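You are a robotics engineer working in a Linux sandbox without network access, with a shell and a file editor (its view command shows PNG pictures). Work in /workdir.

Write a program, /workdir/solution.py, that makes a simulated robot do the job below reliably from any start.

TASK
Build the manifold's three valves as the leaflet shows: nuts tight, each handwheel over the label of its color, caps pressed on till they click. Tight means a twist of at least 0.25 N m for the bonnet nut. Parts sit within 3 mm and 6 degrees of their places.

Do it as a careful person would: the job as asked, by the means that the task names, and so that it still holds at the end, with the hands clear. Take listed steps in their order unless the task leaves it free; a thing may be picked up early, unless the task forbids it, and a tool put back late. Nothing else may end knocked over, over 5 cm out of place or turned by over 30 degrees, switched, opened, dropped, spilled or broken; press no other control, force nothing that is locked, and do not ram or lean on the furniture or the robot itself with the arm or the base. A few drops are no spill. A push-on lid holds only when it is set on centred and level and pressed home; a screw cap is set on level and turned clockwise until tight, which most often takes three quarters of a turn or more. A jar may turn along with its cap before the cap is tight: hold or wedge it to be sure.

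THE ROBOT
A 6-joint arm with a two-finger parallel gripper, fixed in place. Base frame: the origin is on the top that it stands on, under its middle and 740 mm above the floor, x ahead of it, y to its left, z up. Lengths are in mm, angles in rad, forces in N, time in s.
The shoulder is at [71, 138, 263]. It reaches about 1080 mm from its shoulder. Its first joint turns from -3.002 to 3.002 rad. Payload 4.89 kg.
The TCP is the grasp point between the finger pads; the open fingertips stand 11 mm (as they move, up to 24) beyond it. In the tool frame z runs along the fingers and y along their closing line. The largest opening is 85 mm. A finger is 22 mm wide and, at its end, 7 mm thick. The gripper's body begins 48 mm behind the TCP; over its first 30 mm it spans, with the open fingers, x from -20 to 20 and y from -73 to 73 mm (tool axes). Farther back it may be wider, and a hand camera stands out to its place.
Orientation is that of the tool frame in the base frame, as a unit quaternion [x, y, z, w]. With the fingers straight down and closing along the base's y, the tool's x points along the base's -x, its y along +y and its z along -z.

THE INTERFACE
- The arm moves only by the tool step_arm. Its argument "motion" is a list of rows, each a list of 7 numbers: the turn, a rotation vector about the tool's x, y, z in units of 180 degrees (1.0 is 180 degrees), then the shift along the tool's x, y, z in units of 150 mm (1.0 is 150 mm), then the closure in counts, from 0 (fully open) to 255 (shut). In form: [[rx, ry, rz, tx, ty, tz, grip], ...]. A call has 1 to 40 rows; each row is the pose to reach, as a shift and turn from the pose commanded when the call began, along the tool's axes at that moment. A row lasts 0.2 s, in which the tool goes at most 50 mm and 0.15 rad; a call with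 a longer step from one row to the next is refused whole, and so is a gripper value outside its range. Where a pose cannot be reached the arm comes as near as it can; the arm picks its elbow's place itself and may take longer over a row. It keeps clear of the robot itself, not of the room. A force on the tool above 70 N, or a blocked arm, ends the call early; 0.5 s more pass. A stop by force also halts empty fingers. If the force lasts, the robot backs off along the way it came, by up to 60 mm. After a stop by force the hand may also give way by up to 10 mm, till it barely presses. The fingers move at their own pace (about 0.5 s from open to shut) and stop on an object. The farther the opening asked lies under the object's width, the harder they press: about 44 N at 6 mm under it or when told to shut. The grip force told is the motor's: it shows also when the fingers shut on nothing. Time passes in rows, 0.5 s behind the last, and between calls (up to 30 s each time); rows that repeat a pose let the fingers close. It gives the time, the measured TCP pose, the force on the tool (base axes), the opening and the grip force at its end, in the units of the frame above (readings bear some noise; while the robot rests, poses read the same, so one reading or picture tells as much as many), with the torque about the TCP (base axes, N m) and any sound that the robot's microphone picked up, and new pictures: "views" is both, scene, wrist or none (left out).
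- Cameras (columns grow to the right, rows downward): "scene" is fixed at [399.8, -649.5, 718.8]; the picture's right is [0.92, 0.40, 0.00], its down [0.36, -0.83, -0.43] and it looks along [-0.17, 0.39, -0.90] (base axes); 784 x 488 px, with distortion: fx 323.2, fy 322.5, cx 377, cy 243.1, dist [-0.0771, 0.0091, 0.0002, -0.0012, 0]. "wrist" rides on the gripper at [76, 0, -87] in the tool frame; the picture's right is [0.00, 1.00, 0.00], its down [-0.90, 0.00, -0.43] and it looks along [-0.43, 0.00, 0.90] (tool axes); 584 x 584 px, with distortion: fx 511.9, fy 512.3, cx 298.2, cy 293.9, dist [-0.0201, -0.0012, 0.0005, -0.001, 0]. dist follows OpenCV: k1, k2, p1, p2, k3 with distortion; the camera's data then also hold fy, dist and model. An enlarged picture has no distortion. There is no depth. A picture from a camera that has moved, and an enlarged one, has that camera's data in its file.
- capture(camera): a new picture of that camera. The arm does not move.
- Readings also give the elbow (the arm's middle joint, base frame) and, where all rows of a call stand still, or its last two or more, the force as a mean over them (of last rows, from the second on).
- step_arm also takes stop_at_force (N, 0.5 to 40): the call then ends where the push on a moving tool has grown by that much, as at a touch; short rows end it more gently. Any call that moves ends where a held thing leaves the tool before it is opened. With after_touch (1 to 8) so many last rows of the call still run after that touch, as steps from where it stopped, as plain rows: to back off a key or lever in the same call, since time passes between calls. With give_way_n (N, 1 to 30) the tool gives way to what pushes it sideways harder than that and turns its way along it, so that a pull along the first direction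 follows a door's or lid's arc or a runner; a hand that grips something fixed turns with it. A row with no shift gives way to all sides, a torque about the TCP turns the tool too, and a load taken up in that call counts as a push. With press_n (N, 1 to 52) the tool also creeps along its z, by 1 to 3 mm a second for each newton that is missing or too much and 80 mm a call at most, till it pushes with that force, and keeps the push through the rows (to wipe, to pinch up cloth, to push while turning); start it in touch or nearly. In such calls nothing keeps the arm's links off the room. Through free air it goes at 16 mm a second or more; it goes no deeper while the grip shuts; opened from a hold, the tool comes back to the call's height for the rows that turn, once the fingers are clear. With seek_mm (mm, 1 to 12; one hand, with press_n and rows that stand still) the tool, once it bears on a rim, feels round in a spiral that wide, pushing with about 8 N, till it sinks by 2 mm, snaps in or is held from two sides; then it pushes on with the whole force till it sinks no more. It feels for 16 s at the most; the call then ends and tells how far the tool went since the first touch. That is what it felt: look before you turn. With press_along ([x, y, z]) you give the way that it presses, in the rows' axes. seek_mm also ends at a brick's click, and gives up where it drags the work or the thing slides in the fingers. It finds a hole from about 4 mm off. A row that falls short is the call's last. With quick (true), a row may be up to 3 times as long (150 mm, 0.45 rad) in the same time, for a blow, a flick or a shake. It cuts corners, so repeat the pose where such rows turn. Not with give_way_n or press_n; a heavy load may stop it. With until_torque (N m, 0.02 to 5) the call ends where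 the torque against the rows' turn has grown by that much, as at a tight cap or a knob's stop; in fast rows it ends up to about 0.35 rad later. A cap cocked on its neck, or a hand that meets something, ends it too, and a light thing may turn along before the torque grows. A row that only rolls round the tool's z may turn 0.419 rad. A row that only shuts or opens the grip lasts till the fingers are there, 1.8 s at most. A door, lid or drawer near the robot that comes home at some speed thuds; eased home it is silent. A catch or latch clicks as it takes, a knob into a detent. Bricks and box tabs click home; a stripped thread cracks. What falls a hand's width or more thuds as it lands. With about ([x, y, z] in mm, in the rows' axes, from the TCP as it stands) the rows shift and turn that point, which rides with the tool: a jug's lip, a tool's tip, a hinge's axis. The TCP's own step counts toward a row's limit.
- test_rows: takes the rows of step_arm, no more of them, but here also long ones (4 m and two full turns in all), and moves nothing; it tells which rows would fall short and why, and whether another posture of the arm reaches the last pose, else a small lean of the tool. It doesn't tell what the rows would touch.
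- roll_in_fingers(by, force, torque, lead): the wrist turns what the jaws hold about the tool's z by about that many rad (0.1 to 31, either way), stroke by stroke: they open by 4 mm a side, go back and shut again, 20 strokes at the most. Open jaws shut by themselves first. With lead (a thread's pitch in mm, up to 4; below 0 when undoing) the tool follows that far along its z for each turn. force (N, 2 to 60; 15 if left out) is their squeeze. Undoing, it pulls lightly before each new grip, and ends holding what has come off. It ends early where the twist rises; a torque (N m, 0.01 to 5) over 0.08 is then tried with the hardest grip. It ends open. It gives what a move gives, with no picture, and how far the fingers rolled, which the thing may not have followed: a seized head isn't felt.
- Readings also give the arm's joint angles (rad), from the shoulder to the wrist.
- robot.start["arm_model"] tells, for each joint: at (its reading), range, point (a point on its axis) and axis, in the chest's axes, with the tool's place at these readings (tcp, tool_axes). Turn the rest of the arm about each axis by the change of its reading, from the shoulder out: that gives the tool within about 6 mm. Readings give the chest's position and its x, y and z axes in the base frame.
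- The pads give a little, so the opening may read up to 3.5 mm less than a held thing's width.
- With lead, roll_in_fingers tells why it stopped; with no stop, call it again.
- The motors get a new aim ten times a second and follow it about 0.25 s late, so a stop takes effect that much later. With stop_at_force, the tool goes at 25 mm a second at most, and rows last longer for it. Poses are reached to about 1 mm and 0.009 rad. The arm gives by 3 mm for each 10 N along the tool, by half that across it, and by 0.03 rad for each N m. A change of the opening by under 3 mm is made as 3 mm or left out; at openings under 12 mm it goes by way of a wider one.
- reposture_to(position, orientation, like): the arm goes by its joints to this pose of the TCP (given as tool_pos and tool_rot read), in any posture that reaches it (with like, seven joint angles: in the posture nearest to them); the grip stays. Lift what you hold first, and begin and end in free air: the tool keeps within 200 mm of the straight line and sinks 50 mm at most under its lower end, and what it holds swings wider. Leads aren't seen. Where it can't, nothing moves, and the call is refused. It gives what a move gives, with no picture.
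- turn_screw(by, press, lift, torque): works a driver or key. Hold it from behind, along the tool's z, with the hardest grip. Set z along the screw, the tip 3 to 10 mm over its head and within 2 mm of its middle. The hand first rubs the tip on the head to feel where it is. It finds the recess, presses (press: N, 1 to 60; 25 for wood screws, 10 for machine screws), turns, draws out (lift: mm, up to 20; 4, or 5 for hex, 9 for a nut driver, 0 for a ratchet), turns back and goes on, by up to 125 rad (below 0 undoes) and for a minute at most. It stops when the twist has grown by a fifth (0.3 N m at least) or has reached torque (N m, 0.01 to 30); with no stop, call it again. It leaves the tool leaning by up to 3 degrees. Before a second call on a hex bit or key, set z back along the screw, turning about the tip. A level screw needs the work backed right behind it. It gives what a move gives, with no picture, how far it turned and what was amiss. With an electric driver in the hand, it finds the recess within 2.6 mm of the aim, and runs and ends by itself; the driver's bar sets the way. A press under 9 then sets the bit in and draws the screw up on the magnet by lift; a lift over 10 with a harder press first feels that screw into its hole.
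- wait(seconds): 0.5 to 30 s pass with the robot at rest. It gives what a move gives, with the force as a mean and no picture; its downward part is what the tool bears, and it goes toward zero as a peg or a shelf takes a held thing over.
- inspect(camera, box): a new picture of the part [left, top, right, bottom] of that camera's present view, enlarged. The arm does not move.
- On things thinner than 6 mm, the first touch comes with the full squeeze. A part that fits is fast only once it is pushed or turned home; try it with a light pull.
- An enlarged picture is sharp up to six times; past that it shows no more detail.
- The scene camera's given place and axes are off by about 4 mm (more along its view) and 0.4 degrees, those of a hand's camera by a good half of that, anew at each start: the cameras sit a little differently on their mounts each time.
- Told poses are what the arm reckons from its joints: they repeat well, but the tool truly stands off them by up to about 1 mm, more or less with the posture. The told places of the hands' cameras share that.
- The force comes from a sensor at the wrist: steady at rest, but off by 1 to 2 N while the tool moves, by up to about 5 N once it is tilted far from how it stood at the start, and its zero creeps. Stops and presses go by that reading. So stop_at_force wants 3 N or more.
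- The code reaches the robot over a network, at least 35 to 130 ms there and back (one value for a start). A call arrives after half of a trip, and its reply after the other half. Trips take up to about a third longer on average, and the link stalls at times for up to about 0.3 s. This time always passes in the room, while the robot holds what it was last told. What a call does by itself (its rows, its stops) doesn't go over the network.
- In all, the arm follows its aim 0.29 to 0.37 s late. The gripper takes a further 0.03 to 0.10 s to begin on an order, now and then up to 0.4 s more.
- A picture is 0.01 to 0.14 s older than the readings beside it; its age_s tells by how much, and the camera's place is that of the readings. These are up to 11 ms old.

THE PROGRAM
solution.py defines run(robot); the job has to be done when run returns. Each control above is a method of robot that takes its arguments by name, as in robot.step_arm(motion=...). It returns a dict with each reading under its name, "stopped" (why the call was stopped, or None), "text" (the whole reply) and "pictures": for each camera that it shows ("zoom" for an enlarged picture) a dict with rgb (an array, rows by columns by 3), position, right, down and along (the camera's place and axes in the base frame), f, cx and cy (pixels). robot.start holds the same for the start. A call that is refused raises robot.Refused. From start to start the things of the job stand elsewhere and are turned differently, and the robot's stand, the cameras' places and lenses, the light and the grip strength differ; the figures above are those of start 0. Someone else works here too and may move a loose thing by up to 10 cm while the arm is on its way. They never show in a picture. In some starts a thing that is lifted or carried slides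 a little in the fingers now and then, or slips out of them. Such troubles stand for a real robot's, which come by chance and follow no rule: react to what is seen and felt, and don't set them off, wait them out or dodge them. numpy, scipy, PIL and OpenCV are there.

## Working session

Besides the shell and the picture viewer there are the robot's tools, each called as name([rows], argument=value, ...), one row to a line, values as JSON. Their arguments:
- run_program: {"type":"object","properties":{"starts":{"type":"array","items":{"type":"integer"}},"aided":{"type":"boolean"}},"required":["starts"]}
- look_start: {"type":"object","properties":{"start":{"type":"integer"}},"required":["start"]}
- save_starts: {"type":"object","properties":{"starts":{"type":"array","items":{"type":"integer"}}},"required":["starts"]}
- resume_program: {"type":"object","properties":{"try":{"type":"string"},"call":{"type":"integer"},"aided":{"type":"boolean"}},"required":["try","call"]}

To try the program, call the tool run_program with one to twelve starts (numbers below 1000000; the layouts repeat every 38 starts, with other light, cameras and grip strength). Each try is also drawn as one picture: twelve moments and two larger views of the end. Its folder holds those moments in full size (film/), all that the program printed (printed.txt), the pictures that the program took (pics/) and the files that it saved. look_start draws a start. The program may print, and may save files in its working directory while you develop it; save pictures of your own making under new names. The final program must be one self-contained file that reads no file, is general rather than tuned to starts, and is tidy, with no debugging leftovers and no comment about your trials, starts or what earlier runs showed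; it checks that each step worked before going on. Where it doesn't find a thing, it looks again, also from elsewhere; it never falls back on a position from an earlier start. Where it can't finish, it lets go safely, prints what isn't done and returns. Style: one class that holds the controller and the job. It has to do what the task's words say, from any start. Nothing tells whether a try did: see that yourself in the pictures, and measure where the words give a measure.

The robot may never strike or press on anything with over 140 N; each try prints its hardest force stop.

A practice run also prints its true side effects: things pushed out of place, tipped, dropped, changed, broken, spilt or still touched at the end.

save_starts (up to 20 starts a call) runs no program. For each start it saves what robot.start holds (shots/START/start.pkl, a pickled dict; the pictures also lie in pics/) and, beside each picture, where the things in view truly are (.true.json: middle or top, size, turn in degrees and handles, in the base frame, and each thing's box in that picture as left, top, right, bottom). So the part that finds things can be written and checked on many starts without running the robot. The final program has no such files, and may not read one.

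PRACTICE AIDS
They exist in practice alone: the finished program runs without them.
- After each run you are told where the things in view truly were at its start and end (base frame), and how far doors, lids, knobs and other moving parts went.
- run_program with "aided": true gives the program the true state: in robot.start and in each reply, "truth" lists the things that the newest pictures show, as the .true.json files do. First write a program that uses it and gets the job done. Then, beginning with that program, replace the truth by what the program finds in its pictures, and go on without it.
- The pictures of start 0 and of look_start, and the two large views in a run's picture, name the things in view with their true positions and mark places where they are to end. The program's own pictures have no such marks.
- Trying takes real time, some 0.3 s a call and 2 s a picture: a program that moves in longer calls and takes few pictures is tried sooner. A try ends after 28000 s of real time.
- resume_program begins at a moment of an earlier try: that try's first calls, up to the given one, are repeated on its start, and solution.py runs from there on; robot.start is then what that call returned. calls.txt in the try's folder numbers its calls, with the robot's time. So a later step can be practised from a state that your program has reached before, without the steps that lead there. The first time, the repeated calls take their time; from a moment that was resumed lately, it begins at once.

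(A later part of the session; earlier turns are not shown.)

```bash
cd /workdir && cat src/a_head* src/b_arm* src/c_cam*
```

```text
"""Builds the manifold's three valves in the leaflet's order: cartridges, nuts, covers, handwheels, caps.

The hand's camera finds the manifold, what stands round it and the loose parts. Each part is measured in a close
picture, gripped, looked at again in the fingers, set on its valve, made fast, and checked by touch. A part that has
moved, slid or fallen is looked for afresh and, if need be, stood upright first.

Lengths are in mm, angles in rad, forces in N. A pose is a 4 x 4 matrix in the base frame.
"""
from itertools import islice, permutations, product
from types import SimpleNamespace as Record

import cv2
import numpy as np
from scipy.ndimage import minimum_filter1d
from scipy.optimize import least_squares
from scipy.spatial.transform import Rotation

UP = np.array([0.0, 0.0, 1.0])
COLOURS = ("red", "green", "blue")

# The manifold, in its own frame: origin on the bench under the middle neck, x along the pipe.
PITCH = 95.0
NECK_TOP = 84.0
NECK_RINGS = (11.25, 13.6)
LABEL_Y, LABEL_Z = -44.0, 14.0

# The parts, in the leaflet's order. Heights on a part count from its foot.
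#   profile, soft   its section as (radius, height) corners, and which of them show no sharp rim
#   dome            the corner that shows only where it forms the outline
#   lobes           how far its six lobes stand out
#   rests           the tilts, in degrees, at which it lies still
#   tips            let go at up to this tilt, it settles upright
#   width, band     what the pads close on, and between which heights
#   hold            the fingertips stay over this height on it
#   entry, on, seat height of its foot where it first meets the valve, where it stays by itself, and at home
#   push            the most that it is pushed with while in the fingers
#   span            the opening for touching its top
SHAPES = {
    "cartridge": Record(
        profile=[(0, 0), (9, 0), (10.2, 1.7), (10.1, 4.1), (10, 6), (9.8, 18.4), (12.9, 18.4), (12.9, 22), (8, 22.1),
                 (8, 39.1), (7, 40.1), (4.4, 39.9), (4.5, 56), (3, 56), (3, 63.1), (2, 64.1), (0, 64)],
        soft=(1, 9, 12, 13), dome=None, lobes=0.0, rests=(0, 86, 104), tips=0.06, width=16.0, band=(22, 40), hold=23.0,
        entry=84.0, on=76.0, seat=66.0, push=40, span=0.0),
    "nut": Record(
        profile=[(15.3, 0.3), (18.8, 0), (19.2, 0.5), (19.2, 15.5), (18.5, 16), (8.65, 16), (8.45, 12.3), (15.3, 12)],
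        soft=(2, 3, 7), dome=None, lobes=0.0, rests=(0, 90, 180), tips=0.5, width=39.0, band=(0, 16), hold=2.5,
        entry=130.0, on=85.0, seat=76.0, push=10, span=22.0),
    "cover": Record(
        profile=[(21.3, 0), (23.8, -0.2), (23.9, 18.8), (22.6, 20.3), (8.65, 21.85), (8.6, 18), (21.3, 18)],
        soft=(2, 6), dome=None, lobes=0.0, rests=(0, 90, 180), tips=0.5, width=48.0, band=(0, 19), hold=2.5,
        entry=130.0, on=79.0, seat=74.0, push=10, span=22.0),
    "wheel": Record(
        profile=[(5.5, 0), (22.3, 0.4), (25.2, 3.1), (25.2, 12.35), (20.3, 15.8), (4.7, 15.5), (4.7, 1.7)],
        soft=(), dome=None, lobes=2.0, rests=(0, 90, 180), tips=0.5, width=52.5, band=(0, 16), hold=2.5,
        entry=130.0, on=116.0, seat=106.0, push=14, span=22.0),
    "cap": Record(
        profile=[(4.05, 0), (9.05, 0.2), (9, 13.1), (6.5, 15.6), (0, 16), (0, 8), (3.2, 8), (3.2, 0.8)],
        soft=(), dome=3, lobes=0.0, rests=(0, 90, 180), tips=0.25, width=18.0, band=(0, 13), hold=3.5,
        entry=130.0, on=126.0, seat=122.0, push=14, span=0.0),
}
for _shape in SHAPES.values():
    _shape.profile = np.array(_shape.profile, float)
    _shape.radius, _shape.height = _shape.profile.max(0) + (_shape.lobes, 0)

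# A cartridge that lies with its body in a corner can still be taken out by its foot.
SPARE_GRIPS = {"cartridge": [Record(width=23.0, band=(0, 18), hold=-20.0)]}
NUT_TORQUE = 0.45  # N m
GIVE = 0.42  # how far the arm's aim lies past the tool for each newton that it presses with
TONES = {"brass": ("nut", "cartridge"), "grey": ("cover", "cap"), **{colour: ("wheel",) for colour in COLOURS}}

# A leaflet is a folded card: half its width and depth, and its ridge as (back from its middle, height).
CARD, RIDGE = (211.0, 96.0), (52.0, 267.0)
HOLDER, HOLDER_HOLES = (23.0, 86.0, 9.0), (-56.0, 0.0, 56.0)  # the cartridge holder's half sizes, and its holes
PLAN = np.arange(-900.0, 901.0, 3.0)  # the cells of a plan of the bench

# Points round the manifold to look at, and further ones for when those don't suffice.
LOOKS = ((260, -150), (320, 190), (0, 130), (-320, 170), (-300, -130), (-20, -140))
MORE_LOOKS = ((-130, 20), (130, 20), (-460, 10), (-470, 270), (400, 50), (-160, -290), (120, -290), (-430, -290))

# Views of the necks as (neck under the hand, height, roll), and further ones for when those don't suffice.
NECK_VIEWS = (
    [(1, 210, -1.55), (1, 210, 1.55), (1, 120, 1.55), (1, 120, -1.55),
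     (0, 120, -1.55), (0, 120, 1.55), (2, 120, 1.55), (2, 120, -1.55)],
    list(product(range(3), [150], (-2.3, 0.0, 2.3))),
)

LEANS = np.radians(np.arange(-48, 67, 6))  # the hand's lean over the bench; below 0 the camera is underneath

# Ways back from a grasp: (along the fingers, upward, turn about the vertical, turn about the closing line).
WAYS_BACK = [(75, 0, 0, 0), (40, 40, 0, 0), (0, 65, 0, 0), (40, 0, 0, 0), (20, 22, 0, 0), (0, 35, 0, 0)]

# How far the fingertips stand beyond the TCP, by opening.
TIP_REACH = ([0, 16, 32, 42, 52, 65, 85], [24.0, 23.9, 23.1, 22.0, 20.4, 17.4, 10.6])
METRIC = np.array([500.0, 1.0, 1.0, 260.0, 260.0, 100.0])  # mm moved per unit of each number of a posture
MAST = np.array([-81.0, -178.0])  # the post on the robot's own mounting plate


class ValveBuilder:
    """The controller and the job."""

    def __init__(self, robot):
        self.robot = robot
        self.reading = robot.start
        self.opening = 85.0
        self.measure_arm(robot.start["arm_model"], robot.start["chest position"])
        self.mount = np.linalg.inv(self.pose) @ self.told_place(robot.start["pictures"]["wrist"])
        self.camera = self.mount
        self.wood = {}
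        self.frame = None
        self.valves = []
        self.parts = []
        self.floors, self.furniture, self.limits = [], [], []
        self.mast = self.column(MAST, 26, 1000)
        self.held = None
        self.misses = []  # (where, with which tool axes) a part could not be taken
        self.last_lost = np.zeros(3)  # where a part was last looked for
        self.heard = ""  # the sounds since a part was last brought to a valve
        self.random = np.random.default_rng(0)

    # ------------------------------------------------------------------ geometry

    @staticmethod
    def make_pose(position, axes=np.eye(3)):
        pose = np.zeros(np.broadcast_shapes(np.shape(position)[:-1], np.shape(axes)[:-2]) + (4, 4))
        pose[..., :3, :3], pose[..., :3, 3], pose[..., 3, 3] = axes, position, 1.0
        return pose

    @staticmethod
    def turn(axis, angle):
        return Rotation.from_euler(axis, angle).as_matrix()

    @staticmethod
    def apply(pose, points):
        return np.asarray(points, float) @ pose[:3, :3].T + pose[:3, 3]

    @staticmethod
    def shifted(pose, shift):
        pose = pose.copy()
        pose[..., :3, 3] += shift
        return pose

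    def tool_axes(self, yaw, lean=0.0):
        """Fingers down with the camera toward yaw; a positive lean points them to the camera's side."""
        return self.turn("z", yaw) @ np.diag([1.0, -1.0, -1.0]) @ self.turn("y", lean)

    def on_manifold(self, x, y, z=0.0):
        return self.apply(self.frame, np.stack(np.broadcast_arrays(x, y, z), -1))

    def in_manifold_frame(self, points):
        return self.apply(np.linalg.inv(self.frame), points)

    # ------------------------------------------------------------------ arm model

    def measure_arm(self, model, chest):
        """Takes the lengths of the arm's links from the robot's description of its joints."""
        base, _, _, elbow, wrist1, wrist2, wrist3 = np.array(model["point"]) + chest
        across, roll_axis = np.array(model["axis"][1]), np.array(model["axis"][6])
        wrist3 = wrist3 + roll_axis * ((wrist2 - wrist3) @ roll_axis)
        self.base = base
        self.upper_arm = np.linalg.norm(np.cross(elbow - base, across))
        self.forearm = np.linalg.norm(np.cross(wrist1 - elbow, across))
        self.side_offset = (wrist2 - base) @ across
        self.wrist_link = np.linalg.norm(wrist3 - wrist2)
        self.hand_length = np.linalg.norm(np.array(model["tcp"]) + chest - wrist3)
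        self.longest = self.upper_arm + self.forearm - 8.0

    @staticmethod
    def arm_plane(azimuth):
        cos, sin, zero = np.cos(azimuth), np.sin(azimuth), np.zeros_like(azimuth)
        return np.stack([cos, sin, zero], -1), np.stack([-sin, cos, zero], -1)

    def posture(self, pose, flipped=None):
        """Pose to [azimuth, wrist radius, wrist height, pitch, side lean, roll], the wrist flipped or not.

        Straight lines in these numbers stay within reach and within the joints' ranges.
        """
        flipped = self.flipped if flipped is None else flipped
        x, z = pose[..., :3, 0], pose[..., :3, 2]
        wrist = pose[..., :3, 3] - self.hand_length * z - self.base
        radius = np.maximum(np.hypot(wrist[..., 0], wrist[..., 1]), self.side_offset)
        azimuth = np.arctan2(wrist[..., 1], wrist[..., 0]) - np.arcsin(self.side_offset / radius)
        out, across = self.arm_plane(azimuth)
        pitch = np.arctan2((z * out).sum(-1), -z[..., 2]) - np.pi * flipped
        link = np.cos(pitch)[..., None] * out + np.sin(pitch)[..., None] * UP
        wrist = wrist - self.wrist_link * link
        roll = np.arctan2(-(np.cross(link, x) * z).sum(-1), -(link * x).sum(-1))
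        lean = np.arcsin(np.clip((z * across).sum(-1), -1, 1))
        return np.stack([azimuth, (wrist * out).sum(-1), wrist[..., 2], pitch,
                         np.where(flipped, np.pi - lean, lean), roll], -1)

    def links(self, posture):
        """The tool's pose and the arm's joint points for postures."""
        _, radius, height, pitch, lean, roll = np.moveaxis(posture[..., None], -2, 0)
        out, across = self.arm_plane(posture[..., 0])
        link = np.cos(pitch) * out + np.sin(pitch) * UP
        z = np.cos(lean) * (np.sin(pitch) * out - np.cos(pitch) * UP) + np.sin(lean) * across
        x = -np.cos(roll) * link - np.sin(roll) * np.cross(z, link)
        wrist1 = self.base + radius * out + height * UP
        wrist2 = wrist1 + self.side_offset * across
        tcp = wrist2 + self.wrist_link * link + self.hand_length * z
        span = np.maximum(np.hypot(radius, height), 1.0)
        rise = np.arctan2(height, radius) + np.arccos(np.clip(
            (self.upper_arm ** 2 + span ** 2 - self.forearm ** 2) / (2 * self.upper_arm * span), -1, 1))
        elbow = self.base + self.upper_arm * (np.cos(rise) * out + np.sin(rise) * UP)
        pose = self.make_pose(tcp, np.stack([x, np.cross(z, x), z], -1))
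        droop = np.arctan2((elbow - wrist1)[..., 2], ((wrist1 - elbow) * out).sum(-1))
        return Record(pose=pose, elbow=elbow, wrist1=wrist1, wrist2=wrist2, link=link, across=across,
                      bend=np.pi / 2 + droop + pitch[..., 0])

    def in_reach(self, posture, arm):
        """Whether the postures lie within the joints' ranges and away from where the wrist locks."""
        azimuth, radius, height, _, lean, roll = np.moveaxis(posture, -1, 0)
        span = np.hypot(radius, height)
        return ((span < self.longest) & (span > 135) & (radius > 40) & (np.abs(azimuth) < 2.9)
                & (arm.bend > -1.08) & (arm.bend < 4.68) & (np.abs(roll) < 2.97)
                & (np.abs(np.pi / 2 - lean) < 2.85) & ((np.abs(np.pi / 2 - lean) > 0.3) | (height > 100)))

    @staticmethod
    def tip_reach(opening):
        return float(np.interp(opening, *TIP_REACH))

    def hand_spheres(self, opening, ignore=()):
        """The hand as spheres [x, y, z, radius] in the tool frame; the first twelve are the fingertips."""
        tip, half = self.tip_reach(opening), opening / 2
        sides = (-1, 1)
        spheres = [(x, s * (half + 3.5), tip - z, 4.5) for s in sides for x in (-7, 0, 7) for z in (4.5, 12)]
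        spheres += [(x, s * (half + 8), tip - z, 8) for s in sides for x in (-4, 4) for z in (24, 36)]
        spheres += [(x, s * (half + 17), tip - 52, 15) for s in sides for x in (-6, 6)]
        spheres += [(0, s * (opening / 8 + 44), -66, 21) for s in sides]
        spheres += [(0, 0, -z, 42) for z in (92, 120, 150, 180, 210, 242, 270)]
        spheres += [(85, 0, -102, 28), (52, 0, -125, 16), (-36, 0, -108, 21)]
        if self.held is not None and not any(self.held is other for other in ignore):
            shape = SHAPES[self.held.kind]
            rim = self.circle(shape.radius - 8, 4.0, 8)
            spheres += [(*point, 8) for point in self.apply(self.held.in_hand, rim)]
        return np.array(spheres, float)

    @staticmethod
    def circle(radius, height, count):
        angle = np.linspace(0, 2 * np.pi, count, endpoint=False)
        return np.stack([radius * np.cos(angle), radius * np.sin(angle), np.full(count, height)], -1)

    def block(self, centre, half, rounding=0.0, axes=np.eye(3)):
        """An obstacle: a box whose upright edges are grown by a rounding."""
        return Record(pose=self.make_pose(centre, axes), half=np.array(half, float), rounding=rounding)

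    def column(self, foot, radius, height):
        return self.block([foot[0], foot[1], height / 2], [0, 0, height / 2], radius)

    def by_manifold(self, centre, half):
        return self.block(self.on_manifold(*centre), half, 0.0, self.frame[:3, :3])

    @staticmethod
    def distance(points, block):
        local = np.abs((points - block.pose[:3, 3]) @ block.pose[:3, :3]) - block.half
        flat = np.linalg.norm(np.maximum(local[..., :2], 0), axis=-1)
        flat += np.minimum(local[..., :2].max(-1), 0) - block.rounding
        both = np.stack([flat, local[..., 2]], -1)
        return np.linalg.norm(np.maximum(both, 0), axis=-1) + np.minimum(both.max(-1), 0)

    def obstacles(self, ignore=()):
        return self.floors + self.limits + self.solids(ignore)

    def solids(self, ignore=()):
        """What stands up from the bench and may hide a part."""
        plate, stand = self.block([10, -42, 88], [138, 170, 14]), self.column([0, 0], 100, 80)
        blocks = [plate, stand, self.column(self.base, 72, 335), self.mast, self.column(MAST, 40, 115)] + self.furniture
        if self.frame is not None:
            blocks += [self.by_manifold((5, 0, 32), (168, 22, 32)), self.by_manifold((0, 22, 28), (PITCH + 8, 22, 28))]
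        for valve in self.valves:
            if not any(valve is other for other in ignore):
                blocks += [self.column(valve.neck, radius, top) for radius, top in valve.outline]
        for part in self.parts:
            if part is not self.held and not any(part is other for other in ignore):
                blocks += self.outline(part)
< truncated lines 276-425 >
...  yield self.straightened(corners, check)

    def search(self, ends, check):
        """Grows a tree of free postures from each end until the two meet."""
        trees = [Record(nodes=end[None], parents=[None]) for end in ends]
        spread = np.array([0.5, 250, 250, 0.8, 0.8, 0.7])
        for turn in range(160):
            tree, other = trees[turn % 2], trees[1 - turn % 2]
            aims = self.random.integers(len(other.nodes), size=10)
            near = tree.nodes[self.random.integers(len(tree.nodes), size=25)]
            targets = np.vstack([other.nodes[aims], near + self.random.normal(size=near.shape) * 90 / METRIC,
                                 self.random.uniform(ends.min(0) - spread, ends.max(0) + spread, (15, 6))])
            distances = np.linalg.norm((targets[:, None] - tree.nodes) * METRIC, axis=-1)
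            origins, lengths = distances.argmin(1), distances.min(1) + 1e-6
            part = np.minimum(np.arange(1, 13) * 11 / lengths[:, None], 1.0)[..., None]
            tried = tree.nodes[origins, None] * (1 - part) + targets[:, None] * part
            steps = check(tried).cumprod(1).sum(1)
            for index, aim in enumerate(aims):
                if steps[index] and part[index, steps[index] - 1] == 1.0:
                    way = self.branch(tree, origins[index])[::-1] + self.branch(other, aim)
                    return way[::-1] if turn % 2 else way
            grown = np.flatnonzero(steps)
            tree.nodes = np.vstack([tree.nodes, tried[grown, steps[grown] - 1]])
            tree.parents += list(origins[grown])
        return None

    @staticmethod
    def branch(tree, index):
        way = []
        while index is not None:
            way.append(tree.nodes[index])
            index = tree.parents[index]
        return way

    def straightened(self, corners, check):
        way, index = [corners[0]], 0
        while index < len(corners) - 1:
            index = next((ahead for ahead in range(len(corners) - 1, index + 1, -1)
                          if check(self.sample([corners[index], corners[ahead]], 0.2)).all()), index + 1)
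            way.append(corners[index])
        return way

    @staticmethod
    def depth(kind, upright):
        """How far a part reaches below its foot when its axis has this upward component."""
        radius, height = SHAPES[kind].profile.T
        upright = np.asarray(upright)[..., None]
        return (radius * np.sqrt(np.clip(1 - upright ** 2, 0, 1)) - height * upright).max(-1)

    def top_of(self, part):
        return part.pose[2, 3] + self.depth(part.kind, -part.pose[2, 2])

    @staticmethod
    def middle(part):
        return part.pose[:3, 3] + part.pose[:3, 2] * SHAPES[part.kind].height / 2

    def would_reach(self, corners, then):
        """Asks the robot whether it can follow the way and then reach the further poses."""
        for spacing in (1.0, 1.5, 2.0, 3.0, 4.5, 7.0):
            poses = list(self.links(self.sample(corners, spacing)).pose) + list(then)
            if len(poses) <= 40:
                try:
                    return "would fall short" not in self.robot.test_rows(motion=self.rows(poses))
                except self.robot.Refused:
                    return False
        return False

    def follow(self, corners, **options):
        """Moves along the way, slowly and guarded where room is short; says whether it got to the end."""
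        path = self.sample(corners, 0.2)
        gaps = minimum_filter1d(self.clearance(path, self.opening), 11)
        ticks = np.cumsum(np.ceil(4 / np.clip(gaps / 32, 0.2, 1)).astype(int))
        keep = np.diff(ticks // 20, prepend=0) > 0
        keep[-1] = True
        poses, gaps = list(self.links(path[keep]).pose), gaps[keep]
        for first in range(0, len(poses), 18):
            chunk, guard = poses[first:first + 18], {"stop_at_force": 14} if gaps[first:first + 18].min() < 10 else {}
            if first + 18 >= len(poses):
                return self.send(chunk + chunk[-1:], **guard, **options)
            if not self.send(chunk, **guard):
                return False

    def travel(self, goal, then=(), **options):
        """Goes to a posture from which the poses in `then` can be reached; says whether it did."""
        for corners in islice(self.routes(self.posture(self.pose), goal), 3):
            if self.would_reach(corners, then):
                return self.follow(corners, **options)
        return False

    # ------------------------------------------------------------------ pictures

    def told_place(self, picture):
        axes = np.stack([picture[name] for name in ("right", "down", "along")], -1)
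        return self.make_pose(picture["position"], Rotation.from_matrix(axes).as_matrix())

    def shot(self, picture, camera="wrist"):
        """A picture with its camera model. The wrist camera is placed from the tool, as calibrated."""
        lens = np.array([[picture["f"], 0, picture["cx"]], [0, picture.get("fy", picture["f"]), picture["cy"]],
                         [0, 0, 1.0]])
        shot = Record(camera=camera, pose=self.told_place(picture), lens=lens, rgb=picture["rgb"].astype(np.float32),
                      dist=np.array(picture.get("dist", np.zeros(5)), float), tones=None, fingers=None, edges={},
                      opening=self.reading["width"])
        if camera == "wrist":
            shot.tool = self.make_pose(self.reading["tool_pos"], shot.pose[:3, :3] @ self.mount[:3, :3].T)
            shot.pose = shot.tool @ self.camera
        return shot

    def view(self):
        """The wrist camera's picture from where the arm stands."""
        picture = self.reading.get("pictures", {}).get("wrist")
        if picture is None:
            picture = self.robot.capture(camera="wrist")["pictures"]["wrist"]
        return self.shot(picture)

    def lens_now(self):
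        """The wrist camera's model where the arm stands."""
        model = self.shot(self.robot.start["pictures"]["wrist"])
        model.pose = self.pose @ self.camera
        return model

    def close_up(self, point, radius):
        """An enlarged wrist picture of a ball round that point."""
        model = self.lens_now()
        size = model.rgb.shape[0]
        half = np.clip(radius * model.lens[0, 0] / np.linalg.norm(point - model.pose[:3, 3]), 49, size / 2)
        u, v = np.clip(self.project(model, point), half, size - half)
        box = [int(u - half), int(v - half), int(u + half), int(v + half)]
        return self.shot(self.robot.inspect(camera="wrist", box=box)["pictures"]["zoom"])

    @staticmethod
    def project(shot, points):
        local = (np.asarray(points, float) - shot.pose[:3, 3]) @ shot.pose[:3, :3]
        x, y = np.moveaxis(local[..., :2] / np.maximum(local[..., 2:], 1.0), -1, 0)
        k1, k2, p1, p2, k3 = shot.dist
        r2 = np.minimum(x * x + y * y, 3.0)
        gain = 1 + r2 * (k1 + r2 * (k2 + r2 * k3))
        x, y = x * gain + 2 * p1 * x * y + p2 * (r2 + 2 * x * x), y * gain + p1 * (r2 + 2 * y * y) + 2 * p2 * x * y
        return np.stack([x, y], -1) * np.diag(shot.lens)[:2] + shot.lens[:2, 2]

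    @staticmethod
    def at_height(shot, pixels, height):
        flat = cv2.undistortPoints(np.asarray(pixels, float).reshape(-1, 1, 2), shot.lens, shot.dist)[:, 0]
        rays = np.c_[flat, np.ones(len(flat))] @ shot.pose[:3, :3].T
        return shot.pose[:3, 3] + rays * (height - shot.pose[2, 3]) / np.minimum(rays[:, 2:], -0.05)

    def lookup(self, shot, image, points):
        """The image's values where the points show; NaN outside the picture."""
        pixels = self.project(shot, points).astype(np.float32)
        flat = pixels.reshape(-1, 2)
        grid = np.resize(flat, (len(flat) // 1000 + 1, 1000, 2))
        values = cv2.remap(image, grid, None, cv2.INTER_LINEAR, borderValue=(np.nan,) * 4)
        return values.reshape(-1, *image.shape[2:])[:len(flat)].reshape(pixels.shape[:-1] + image.shape[2:])

    def tones(self, shot):
        """Per-pixel likeness (0 to 1) to the materials on the bench, judged against the bench's wood."""
        if shot.tones is None:
            level = np.log(cv2.GaussianBlur(shot.rgb, (0, 0), 0.8) + 5.0)
            warm, cool = level[..., 0] - level[..., 1], level[..., 2] - level[..., 1]
            woody = (warm > 0.03) & (warm < 0.55) & (cool < -0.1) & (cool > -0.75) & (level[..., 1] > 3.2)
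            if woody.mean() > 0.25 or shot.camera not in self.wood:
                self.wood[shot.camera] = [np.median(channel[woody]) for channel in (warm, cool, level[..., 1])]
            warm, cool, light = [a - b for a, b in zip((warm, cool, level[..., 1]), self.wood[shot.camera])]
            ramp = self.ramp
            shot.tones = {
                "red": ramp(warm, 0.3, 0.5) * ramp(cool, -0.1, 0.1),
                "green": ramp(-warm, 0.5, 0.7) * ramp(-cool, -0.55, -0.35),
                "blue": ramp(cool, 0.6, 0.8) * ramp(-warm, 0.45, 0.6),
                "brass": ramp(-cool, 0.15, 0.35) * ramp(warm, -0.25, -0.15),
                "grey": ramp(cool - warm, 0.2, 0.4) * ramp(-warm, -0.05, 0.05) * ramp(warm, -0.6, -0.45)
                * ramp(-cool, -0.85, -0.7),
            }
            shot.warm, shot.cool, shot.light = warm, cool, light
        return shot.tones

    @staticmethod
    def ramp(values, low, high):
        return np.clip((values - low) / (high - low), 0, 1).astype(np.float32)

    # ------------------------------------------------------------------ finding the manifold

    def label_blobs(self, shot):
        """Where on the bench the picture shows coloured patches of about a label's size."""
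        blobs = []
        for colour in COLOURS:
            mask = cv2.morphologyEx((self.tones(shot)[colour] > 0.5).astype(np.uint8), cv2.MORPH_CLOSE, np.ones((3, 3)))
            for contour in cv2.findContours(mask, cv2.RETR_EXTERNAL, cv2.CHAIN_APPROX_SIMPLE)[0]:
                if len(contour) >= 4:
                    points = self.at_height(shot, contour[:, 0], LABEL_Z)[:, :2]
                    centre, size, _ = cv2.minAreaRect(points.astype(np.float32))
                    if 22 < max(size) < 100 and 5 < min(size) < 42:
                        blobs.append(np.array(centre))
        return blobs

    def match_manifold(self, shot):
        """The best row of three labels with a brass pipe behind it: (score, frame, colours)."""
        tones = self.tones(shot)
        patch = np.array(list(product(np.linspace(-32, 32, 9), (-9, 9), [LABEL_Z]))) + [0, LABEL_Y, 0]
        labels = np.array([patch + [x, 0, 0] for x in (-PITCH, 0, PITCH)])
        pipe = np.array(list(product(np.linspace(-130, 130, 27), (-6, 0, 6), [45])))
        best = (0.0, None, None)
        for a, b in permutations(self.label_blobs(shot), 2):
            length = np.linalg.norm(b - a)
            for first, second in ((-1, 1), (-1, 0), (0, 1)):
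                if abs(length - (second - first) * PITCH) > 22:
                    continue
                frame = self.make_pose([0, 0, 0], self.turn("z", np.arctan2(*(b - a)[::-1])))
                frame[:2, 3] = (a + b) / 2 - self.apply(frame, [(first + second) * PITCH / 2, LABEL_Y, 0])[:2]
                seen = {colour: np.nan_to_num(self.lookup(shot, tones[colour], self.apply(frame, labels))).mean(1)
                        for colour in COLOURS}
                brass = np.nan_to_num(self.lookup(shot, tones["brass"], self.apply(frame, pipe))).mean()
                for order in permutations(COLOURS):
                    score = np.mean([seen[colour][i] for i, colour in enumerate(order)]) * min(1.0, brass / 0.6)
                    if score > best[0]:
                        best = (score, frame, order)
        return best

    def sight_gap(self, eyes, point, ignore):
        """How closely the lines of sight from the eyes to the point pass anything that stands on the bench."""
        rays = eyes - point
        lengths = np.linalg.norm(rays, axis=1)[:, None]
        shares = np.minimum(np.geomspace(20, 600, 16) / lengths, 1)
        line = point + rays[:, None] * shares[..., None]
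        return np.min([self.distance(line, block).min(1) for block in self.solids(ignore)], 0)

    def look_at(self, point, distance=500.0):
        """Takes a wrist picture that has the point near its middle; None if the arm can't get there."""
        plain = list(product(np.radians(np.arange(0, 360, 15)), np.radians([-12, 0, 12, 25, 45]),
                             [0], [0], [0], (1.0, 0.85)))
        odd = self.random.uniform([0, -0.6, -0.8, -0.25, -0.3, 0.7], [2 * np.pi, 1.3, 0.8, 0.25, 0.05, 1.25], (2500, 6))
        yaw, lean, side, right, down, away = np.vstack([plain, odd]).T
        axes = self.tool_axes(yaw, lean) @ self.turn("x", side)
        sight = axes @ self.camera[:3, :3] @ np.c_[right, down, np.ones(len(yaw))][..., None]
        sight = sight[..., 0] / np.linalg.norm(sight, axis=1)
        eyes = point - sight * distance * away[:, None]
        postures = self.posture(self.make_pose(eyes - axes @ self.camera[:3, 3], axes), False)
        gaps = self.clearance(postures, self.opening)
        hidden = np.clip(25 - self.sight_gap(eyes, point + 30 * UP, self.parts + self.valves), 0, 30)
        way = np.linalg.norm((postures - self.posture(self.pose)) * METRIC, axis=1)
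        cost = (2 * (40 - gaps) + 4 * hidden + 160 * (1 + sight[:, 2]) + 60 * np.abs(1 - away) + 15 * np.abs(side)
                + 150 * np.hypot(right, down) + 0.03 * way)
        for index in [index for index in np.argsort(cost) if gaps[index] > 12][:4]:
            if self.travel(postures[index], views="wrist"):
                return self.view()
        return None

    def find_manifold(self):
        """Looks with the hand where the scene camera hints at the manifold, and then all round the robot."""
        score, frame, _ = self.match_manifold(self.shot(self.robot.start["pictures"]["scene"], "scene"))
        hints = [frame[:3, 3]] if score > 0.25 else []
        facing = self.posture(self.pose)[0]
        sweep = sorted(np.radians(np.arange(-90, 91, 36)), key=lambda azimuth: abs(azimuth - facing))
        hints += [self.base + self.apply(self.make_pose([0, 0, 0], self.turn("z", a)), [480, 0, 0]) for a in sweep]
        for hint in hints:
            for _ in range(2):
                shot = self.look_at(hint)
                if shot is None:
                    break
                score, frame, colours = self.match_manifold(shot)
                if score > 0.7:
                    self.set_manifold(frame, colours)
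                    return
                if score < 0.25:
                    break
                hint = frame[:3, 3]
        raise RuntimeError("the manifold was not found")

    def set_manifold(self, frame, colours):
        self.frame, self.last_lost = frame, frame[:3, 3]
        self.valves = [Record(colour=colour, neck=self.on_manifold(x, 0, NECK_TOP), outline=[(19, NECK_TOP)], done=[])
                       for x, colour in zip((-PITCH, 0, PITCH), colours)]
```

```bash
cd /workdir && cat src/e_parts.py
```

```text
    # ------------------------------------------------------------------ what a part looks like

    @staticmethod
    def revolve(shape, radius, height, angle):
        radius = radius + shape.lobes * np.cos(6 * angle) * np.clip(radius - 24, 0, 1)
        return np.stack(np.broadcast_arrays(radius * np.cos(angle), radius * np.sin(angle), height), -1)

    @staticmethod
    def in_sight(shape, eye, points):
        """Which points of a part are not hidden by the part itself, all in its own frame."""
        solid = cv2.fillPoly(np.zeros((280, 130), np.uint8), [np.int32(np.round(4 * shape.profile + (0, 8)))], 1)
        solid = cv2.erode(solid, np.ones((5, 5)))
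        rays = (eye - points) / np.linalg.norm(eye - points, axis=-1, keepdims=True)
        x, y, z = np.moveaxis(points[:, None] + rays[:, None] * np.geomspace(0.8, 50, 48)[:, None], -1, 0)
        radius = np.hypot(x, y)
        radius -= shape.lobes * np.cos(6 * np.arctan2(y, x)) * (radius > 20)
        return ~solid[np.clip(4 * z + 8.5, 0, 279).astype(int), np.clip(4 * radius + 0.5, 0, 129).astype(int)].any(1)

    @staticmethod
    def thinned(weights, count):
        """Indices of an even sample, each as likely as its weight."""
        total = np.cumsum(weights) + 1e-9
        return np.minimum(np.searchsorted(total, (np.arange(count) + 0.5) / count * total[-1]), len(total) - 1)

    def edge_lines(self, shape, eye, shows):
        """A part's sharp rims and outline as the eye sees them: ([point, tangent] each, their length, all points)."""
        angle = np.linspace(0, 2 * np.pi, 72, endpoint=False)
        along = np.linspace(0.05, 0.95, 10)
        starts, ends = [], []
        for index, (a, b) in enumerate(zip(shape.profile, np.roll(shape.profile, -1, 0))):
            if a[0] > 0 and index not in shape.soft:
                rim, sides = self.revolve(shape, *a, angle), (a - shape.profile[index - 1], b - a)
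                outward = eye[0] * np.cos(angle) + eye[1] * np.sin(angle) - a[0]
                facing = [outward * rise - (eye[2] - a[1]) * run for run, rise in sides]
                sharp = (facing[0] * facing[1] < 0) | (index != shape.dome)
                starts.append(rim[sharp])
                ends.append(np.roll(rim, -1, 0)[sharp])
            if b[1] > a[1] and not shape.lobes:
                cosine = (a[0] + (b[0] - a[0]) * (eye[2] - a[1]) / (b[1] - a[1])) / max(np.hypot(*eye[:2]), 1e-6)
                for side in (-1, 1) if abs(cosine) < 1 else ():
                    turned = np.arctan2(eye[1], eye[0]) + side * np.arccos(cosine)
                    starts.append(self.revolve(shape, *(a + (b - a) * (along[:, None] - 0.05)).T, turned))
                    ends.append(self.revolve(shape, *(a + (b - a) * (along[:, None] + 0.05)).T, turned))
        starts, ends = np.vstack(starts), np.vstack(ends)
        points, steps = (starts + ends) / 2, ends - starts
        lengths = np.linalg.norm(np.cross(steps, eye / np.linalg.norm(eye)), axis=1) * shows(points)
        lines = np.stack([points, steps / np.linalg.norm(steps, axis=1, keepdims=True)], 1)
        return lines[self.thinned(lengths, 160)], lengths.sum(), points

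    def face_points(self, kind, eye, up):
        """Points spread over the faces that show the part's own colour; chrome only does where it mirrors the room."""
        shape = SHAPES[kind]
        corners, steps = shape.profile, np.roll(shape.profile, -1, 0) - shape.profile
        count = 900
        which = self.thinned(np.linalg.norm(steps, axis=1) * (corners[:, 0] + steps[:, 0] / 2), count)
        radius, height = (corners[which] + steps[which] * (0.1 + np.arange(count) * 0.7549 % 0.8)[:, None]).T
        angle = np.arange(count) * 2.39996
        points = self.revolve(shape, radius, height, angle)
        out, down = (steps[which] / np.linalg.norm(steps[which], axis=1, keepdims=True)).T[::-1]
        normals = np.c_[out * np.cos(angle), out * np.sin(angle), -down]
        sight = eye / np.linalg.norm(eye)
        facing = normals @ sight
        weights = facing * (facing > 0.2)
        if kind == "cover":
            weights *= 0.001 + (2 * facing * (normals @ up) - sight @ up > 0.1)
        return points[self.thinned(weights, 120)]

    def part_matcher(self, shot, part, pose, blur):
        """A function that tells how well the picture shows the part at poses near this one.

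        It returns the evidence, which grows with every edge that is explained, or with parts=True the shares of its
        edges and of its faces that show, and how far its colour spills over its outline.
        """
        shape, tones = SHAPES[part.kind], self.tones(shot)
        eye = self.apply(np.linalg.inv(pose), shot.pose[:3, 3])

        def shows(points):
            free = self.lookup(shot, self.fingers(shot), self.apply(pose, points)) != 1
            if part is self.held:
                free |= np.abs(self.apply(np.linalg.inv(shot.tool) @ pose, points)[:, 1]) < shot.opening / 2 - 0.3
            return self.in_sight(shape, eye, points) & free

        lines, length, rims = self.edge_lines(shape, eye, shows)
        edges = self.matcher(shot, lines, pose, blur)
        faces = self.face_points(part.kind, eye, pose[2, :3])
        faces = faces[shows(faces)]
        outward = np.cross(eye, self.circle(1, 0, 24) @ shot.pose[:3, :3].T @ pose[:3, :3])
        outward /= np.linalg.norm(outward, axis=1, keepdims=True)
        halo = rims[(rims @ outward.T).argmax(0)] + 2.5 * outward
        tone = tones[part.colour or ("brass" if part.kind in ("nut", "cartridge") else "grey")]
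        white = (faces[:, 2] < 17.9) & (part.kind == "cartridge")

        def shown(image, points, poses):
            placed = points @ np.swapaxes(poses[:, :3, :3], 1, 2) + poses[:, None, :3, 3]
            return np.nan_to_num(self.lookup(shot, image, placed)).sum(-1)

        def score(poses, parts=False):
            face = (shown(tone, faces[~white], poses) + shown(tones["grey"], faces[white], poses)) / max(len(faces), 1)
            edge, spill = edges(poses), shown(tone, halo, poses) / len(halo) * (part is not self.held)
            if parts:
                return edge, face, spill
            doubt = 0.08 * self.off_pads(shot, shape, poses) if part is self.held else 0.4 * spill
            return (edge - 0.3) * length / (10 * shape.radius + 3 * shape.height) + 0.6 * face - doubt

        return score

    def off_pads(self, shot, shape, poses):
        """For each pose of a held part, how far it lies beyond where the pads could still pinch it."""
        local = np.linalg.inv(shot.tool) @ poses
        x, _, z = np.moveaxis(local[:, :3, 3:] + local[:, :3, 2:3] * np.linspace(2, shape.height - 2, 9), 1, 0)
        beyond = np.hypot(np.clip(np.abs(x) - 11, 0, None), np.clip(z - self.tip_reach(shot.opening), 0, None))
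        return np.clip(beyond.min(1) - 6 * shape.lobes, 0, None)

    # ------------------------------------------------------------------ fitting a part to a picture

    def about_middle(self, kind, pose, shifts, turns):
        """The pose shifted, and turned about the part's middle by rotation vectors in the base frame."""
        axes = Rotation.from_rotvec(turns).as_matrix() @ pose[:3, :3]
        half = SHAPES[kind].height / 2
        return self.make_pose(pose[:3, 3] + half * pose[:3, 2] + shifts - half * axes[..., 2], axes)

    def refine(self, shot, part, pose, moves, blurs):
        """Climbs to the best fit; each move is a shift and a turn of about a millimetre's worth in the picture."""
        moves = np.array(moves, float)
        for blur in blurs:
            score, start = self.part_matcher(shot, part, pose, blur), pose

            def moved(amounts):
                return self.about_middle(part.kind, start, *np.split(amounts @ moves, 2, -1))

            steps = np.full(len(moves), 1.6 * blur)
            pose = moved(self.climb(lambda amounts: score(moved(amounts)), 0 * steps, steps, 4)[0])
        score = self.part_matcher(shot, part, pose, blurs[-1])
        edge, face, spill = np.ravel(score(pose[None], parts=True))
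        return Record(pose=pose, evidence=score(pose[None])[0], edge=edge, face=face, spill=spill)

    def free_moves(self, shot, part, pose):
        """The moves of a part that may lie anyhow: across the picture, in depth, and its turns."""
        shape = SHAPES[part.kind]
        sight = pose[:3, 3] - shot.pose[:3, 3]
        depth = sight * min(0.4 / shape.radius, 0.02)
        turns = pose[:3, :3].T[:3 if shape.lobes else 2] / max(shape.radius, shape.height / 2)
        shifts = (*shot.pose[:3, :2].T, depth)
        return [np.r_[shift, 0, 0, 0] for shift in shifts] + [np.r_[0, 0, 0, turn] for turn in turns]

    def best_shifts(self, shot, part, poses, shifts, blur, count):
        """The best few of the poses, each after the best of the shifts."""
        found = []
        for pose in poses:
            tried = self.shifted(np.tile(pose, (len(shifts), 1, 1)), shifts)
            scores = self.part_matcher(shot, part, pose, blur)(tried)
            found.append((scores.max(), tried[scores.argmax()]))
        return [pose for _, pose in sorted(found, key=lambda item: -item[0])[:count]]

    def spins(self, kind):
        return self.turn("z", np.radians([0, 15, 30, 45] if SHAPES[kind].lobes else [0]))

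    def locate(self, shot, part, pixel, floor, tilt):
        """Fits the part near that pixel, lying on that floor at that tilt."""
        shape, lying, fits = SHAPES[part.kind], tilt % 180 != 0, []
        yaws = np.radians(np.arange(0, 360, 15) if lying else [0])
        axes = self.turn("z", yaws)[:, None] @ self.turn("y", np.radians(tilt)) @ self.spins(part.kind)
        axes = axes.reshape(-1, 3, 3)
        height = floor + self.depth(part.kind, axes[0, 2, 2]) + shape.height / 2 * axes[0, 2, 2]
        poses = self.make_pose(self.at_height(shot, pixel, height) - shape.height / 2 * axes[..., 2], axes)
        for pose in self.best_shifts(shot, part, poses, self.grid((14, 14, 0), (15, 15, 1)), 1.4, 4 if lying else 1):
            turns = [UP] * lying + [pose[:3, 2]] * bool(shape.lobes)
            moves = list(np.eye(6)[:2]) + [np.r_[0, 0, 0, turn / 25] for turn in turns]
            fits.append(self.refine(shot, part, pose, moves, (1.0, 0.5, 0.25)))
        return max(fits, key=lambda fit: fit.evidence)

    @staticmethod
    def convincing(fit, edge=0.0):
        return fit.edge > max(edge, 0.33 + fit.spill / 2) and fit.face > 0.35 and fit.evidence > 0.45

    def examine(self, shot, part, pixel, floor):
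        """Fits the part in a close picture however it lies, leaning on something too."""
        shape = SHAPES[part.kind]
        fits = [self.locate(shot, part, pixel, floor, tilt) for tilt in shape.rests if tilt % 180 == 0]
        if not any(self.convincing(fit, 0.55) for fit in fits):
            fits += [self.locate(shot, part, pixel, floor, tilt) for tilt in shape.rests if tilt % 180]
        rivals = []
        for fit in sorted(fits, key=lambda fit: -fit.evidence)[:2]:
            moves = self.free_moves(shot, part, fit.pose)
            rivals.append((fit, self.refine(shot, part, fit.pose, moves, (1.5, 0.6, 0.25))))
        fit, free = max(rivals, key=lambda pair: max(pair[0].evidence, pair[1].evidence) + 0.04 * pair[0].pose[2, 2])
        self.note("examine", part.kind, fit.pose[:3, 3], fit.pose[2, 2], np.array([fit.edge, fit.face, fit.spill, fit.evidence, free.evidence]), free.pose[:3, 3], free.pose[2, 2])
        same = free.pose[:3, 2] @ fit.pose[:3, 2] > 0.992 and np.linalg.norm(free.pose[:3, 3] - fit.pose[:3, 3]) < 8
        sunk = self.depth(part.kind, free.pose[2, 2]) - free.pose[2, 3]
        if same:
            return Record(**{**vars(max(fit, free, key=lambda fit: fit.evidence)), "pose": fit.pose})
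        if free.evidence < max(fit.evidence + 0.15, 0.62) or -sunk > floor + 40:
            return fit
        sight = free.pose[:3, 3] - shot.pose[:3, 3]
        free.pose = self.shifted(free.pose, sight * max(sunk, 0) / sight[2])
        return free

    def axis_turned(self, old, new):
        """The new pose with the old one's spin about the part's axis."""
        turn = Rotation.align_vectors(new[None, :3, 2], old[None, :3, 2])[0]
        return self.make_pose(new[:3, 3], turn.as_matrix() @ old[:3, :3])

    def fit_hold(self, shot, part):
        """Two fits of the held part: one nearly as it was gripped, and one slid or swung in the fingers."""
        shape, expected = SHAPES[part.kind], shot.tool @ part.in_hand
        spun = expected @ self.make_pose([0, 0, 0], self.spins(part.kind))
        ahead, across, along = np.c_[shot.tool[:3, :3].T, np.zeros((3, 3))]
        spin = [np.r_[0, 0, 0, expected[:3, 2] / 25]] * bool(shape.lobes)
        fits = []
        for way, amounts in ((along, np.arange(-2, 5)), (ahead, np.arange(-2, 3))):
            pose = self.best_shifts(shot, part, spun, amounts[:, None] * way[:3], 0.7, 1)[0]
            fits.append(self.refine(shot, part, pose, [way, across] + spin, (0.5, 0.25)))
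        still = fits[0] if fits[0].evidence > fits[1].evidence + 0.03 else fits[1]
        poses = [self.about_middle(part.kind, pose, 0, swing * across[:3]) for pose in spun
                 for swing in np.radians(np.arange(-100, 101, 10))]
        slide = int(max(16, shape.height / 2))
        shifts = self.grid((14, 0, slide), (15, 1, slide + 1)) @ shot.tool[:3, :3].T
        starts = [still.pose] + self.best_shifts(shot, part, spun, shifts, 1.2, 1)
        fits = []
        for pose in starts + self.best_shifts(shot, part, poses, shifts, 1.2, 8):
            moves = self.free_moves(shot, part, pose)
            moves = moves[1:3] + moves[5:] + [np.roll(across, 3) / max(shape.radius, 15)]
            pose = self.refine(shot, part, pose, moves, (1.0, 0.5)).pose
            fits.append(self.refine(shot, part, pose, moves + [across], (0.4, 0.25)))
        slid = max(fits, key=lambda fit: fit.evidence + 0.3 * fit.edge
                   - 0.01 * abs((fit.pose - expected)[:3, 3] @ ahead[:3]))
        self.note("hold", part.kind, *[np.r_[(fit.pose - expected)[:3, 3] @ shot.tool[:3, :3], np.degrees(np.arccos(min(1, fit.pose[:3, 2] @ expected[:3, 2]))), fit.edge, fit.evidence] for fit in (still, slid)])
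        return still, slid
```

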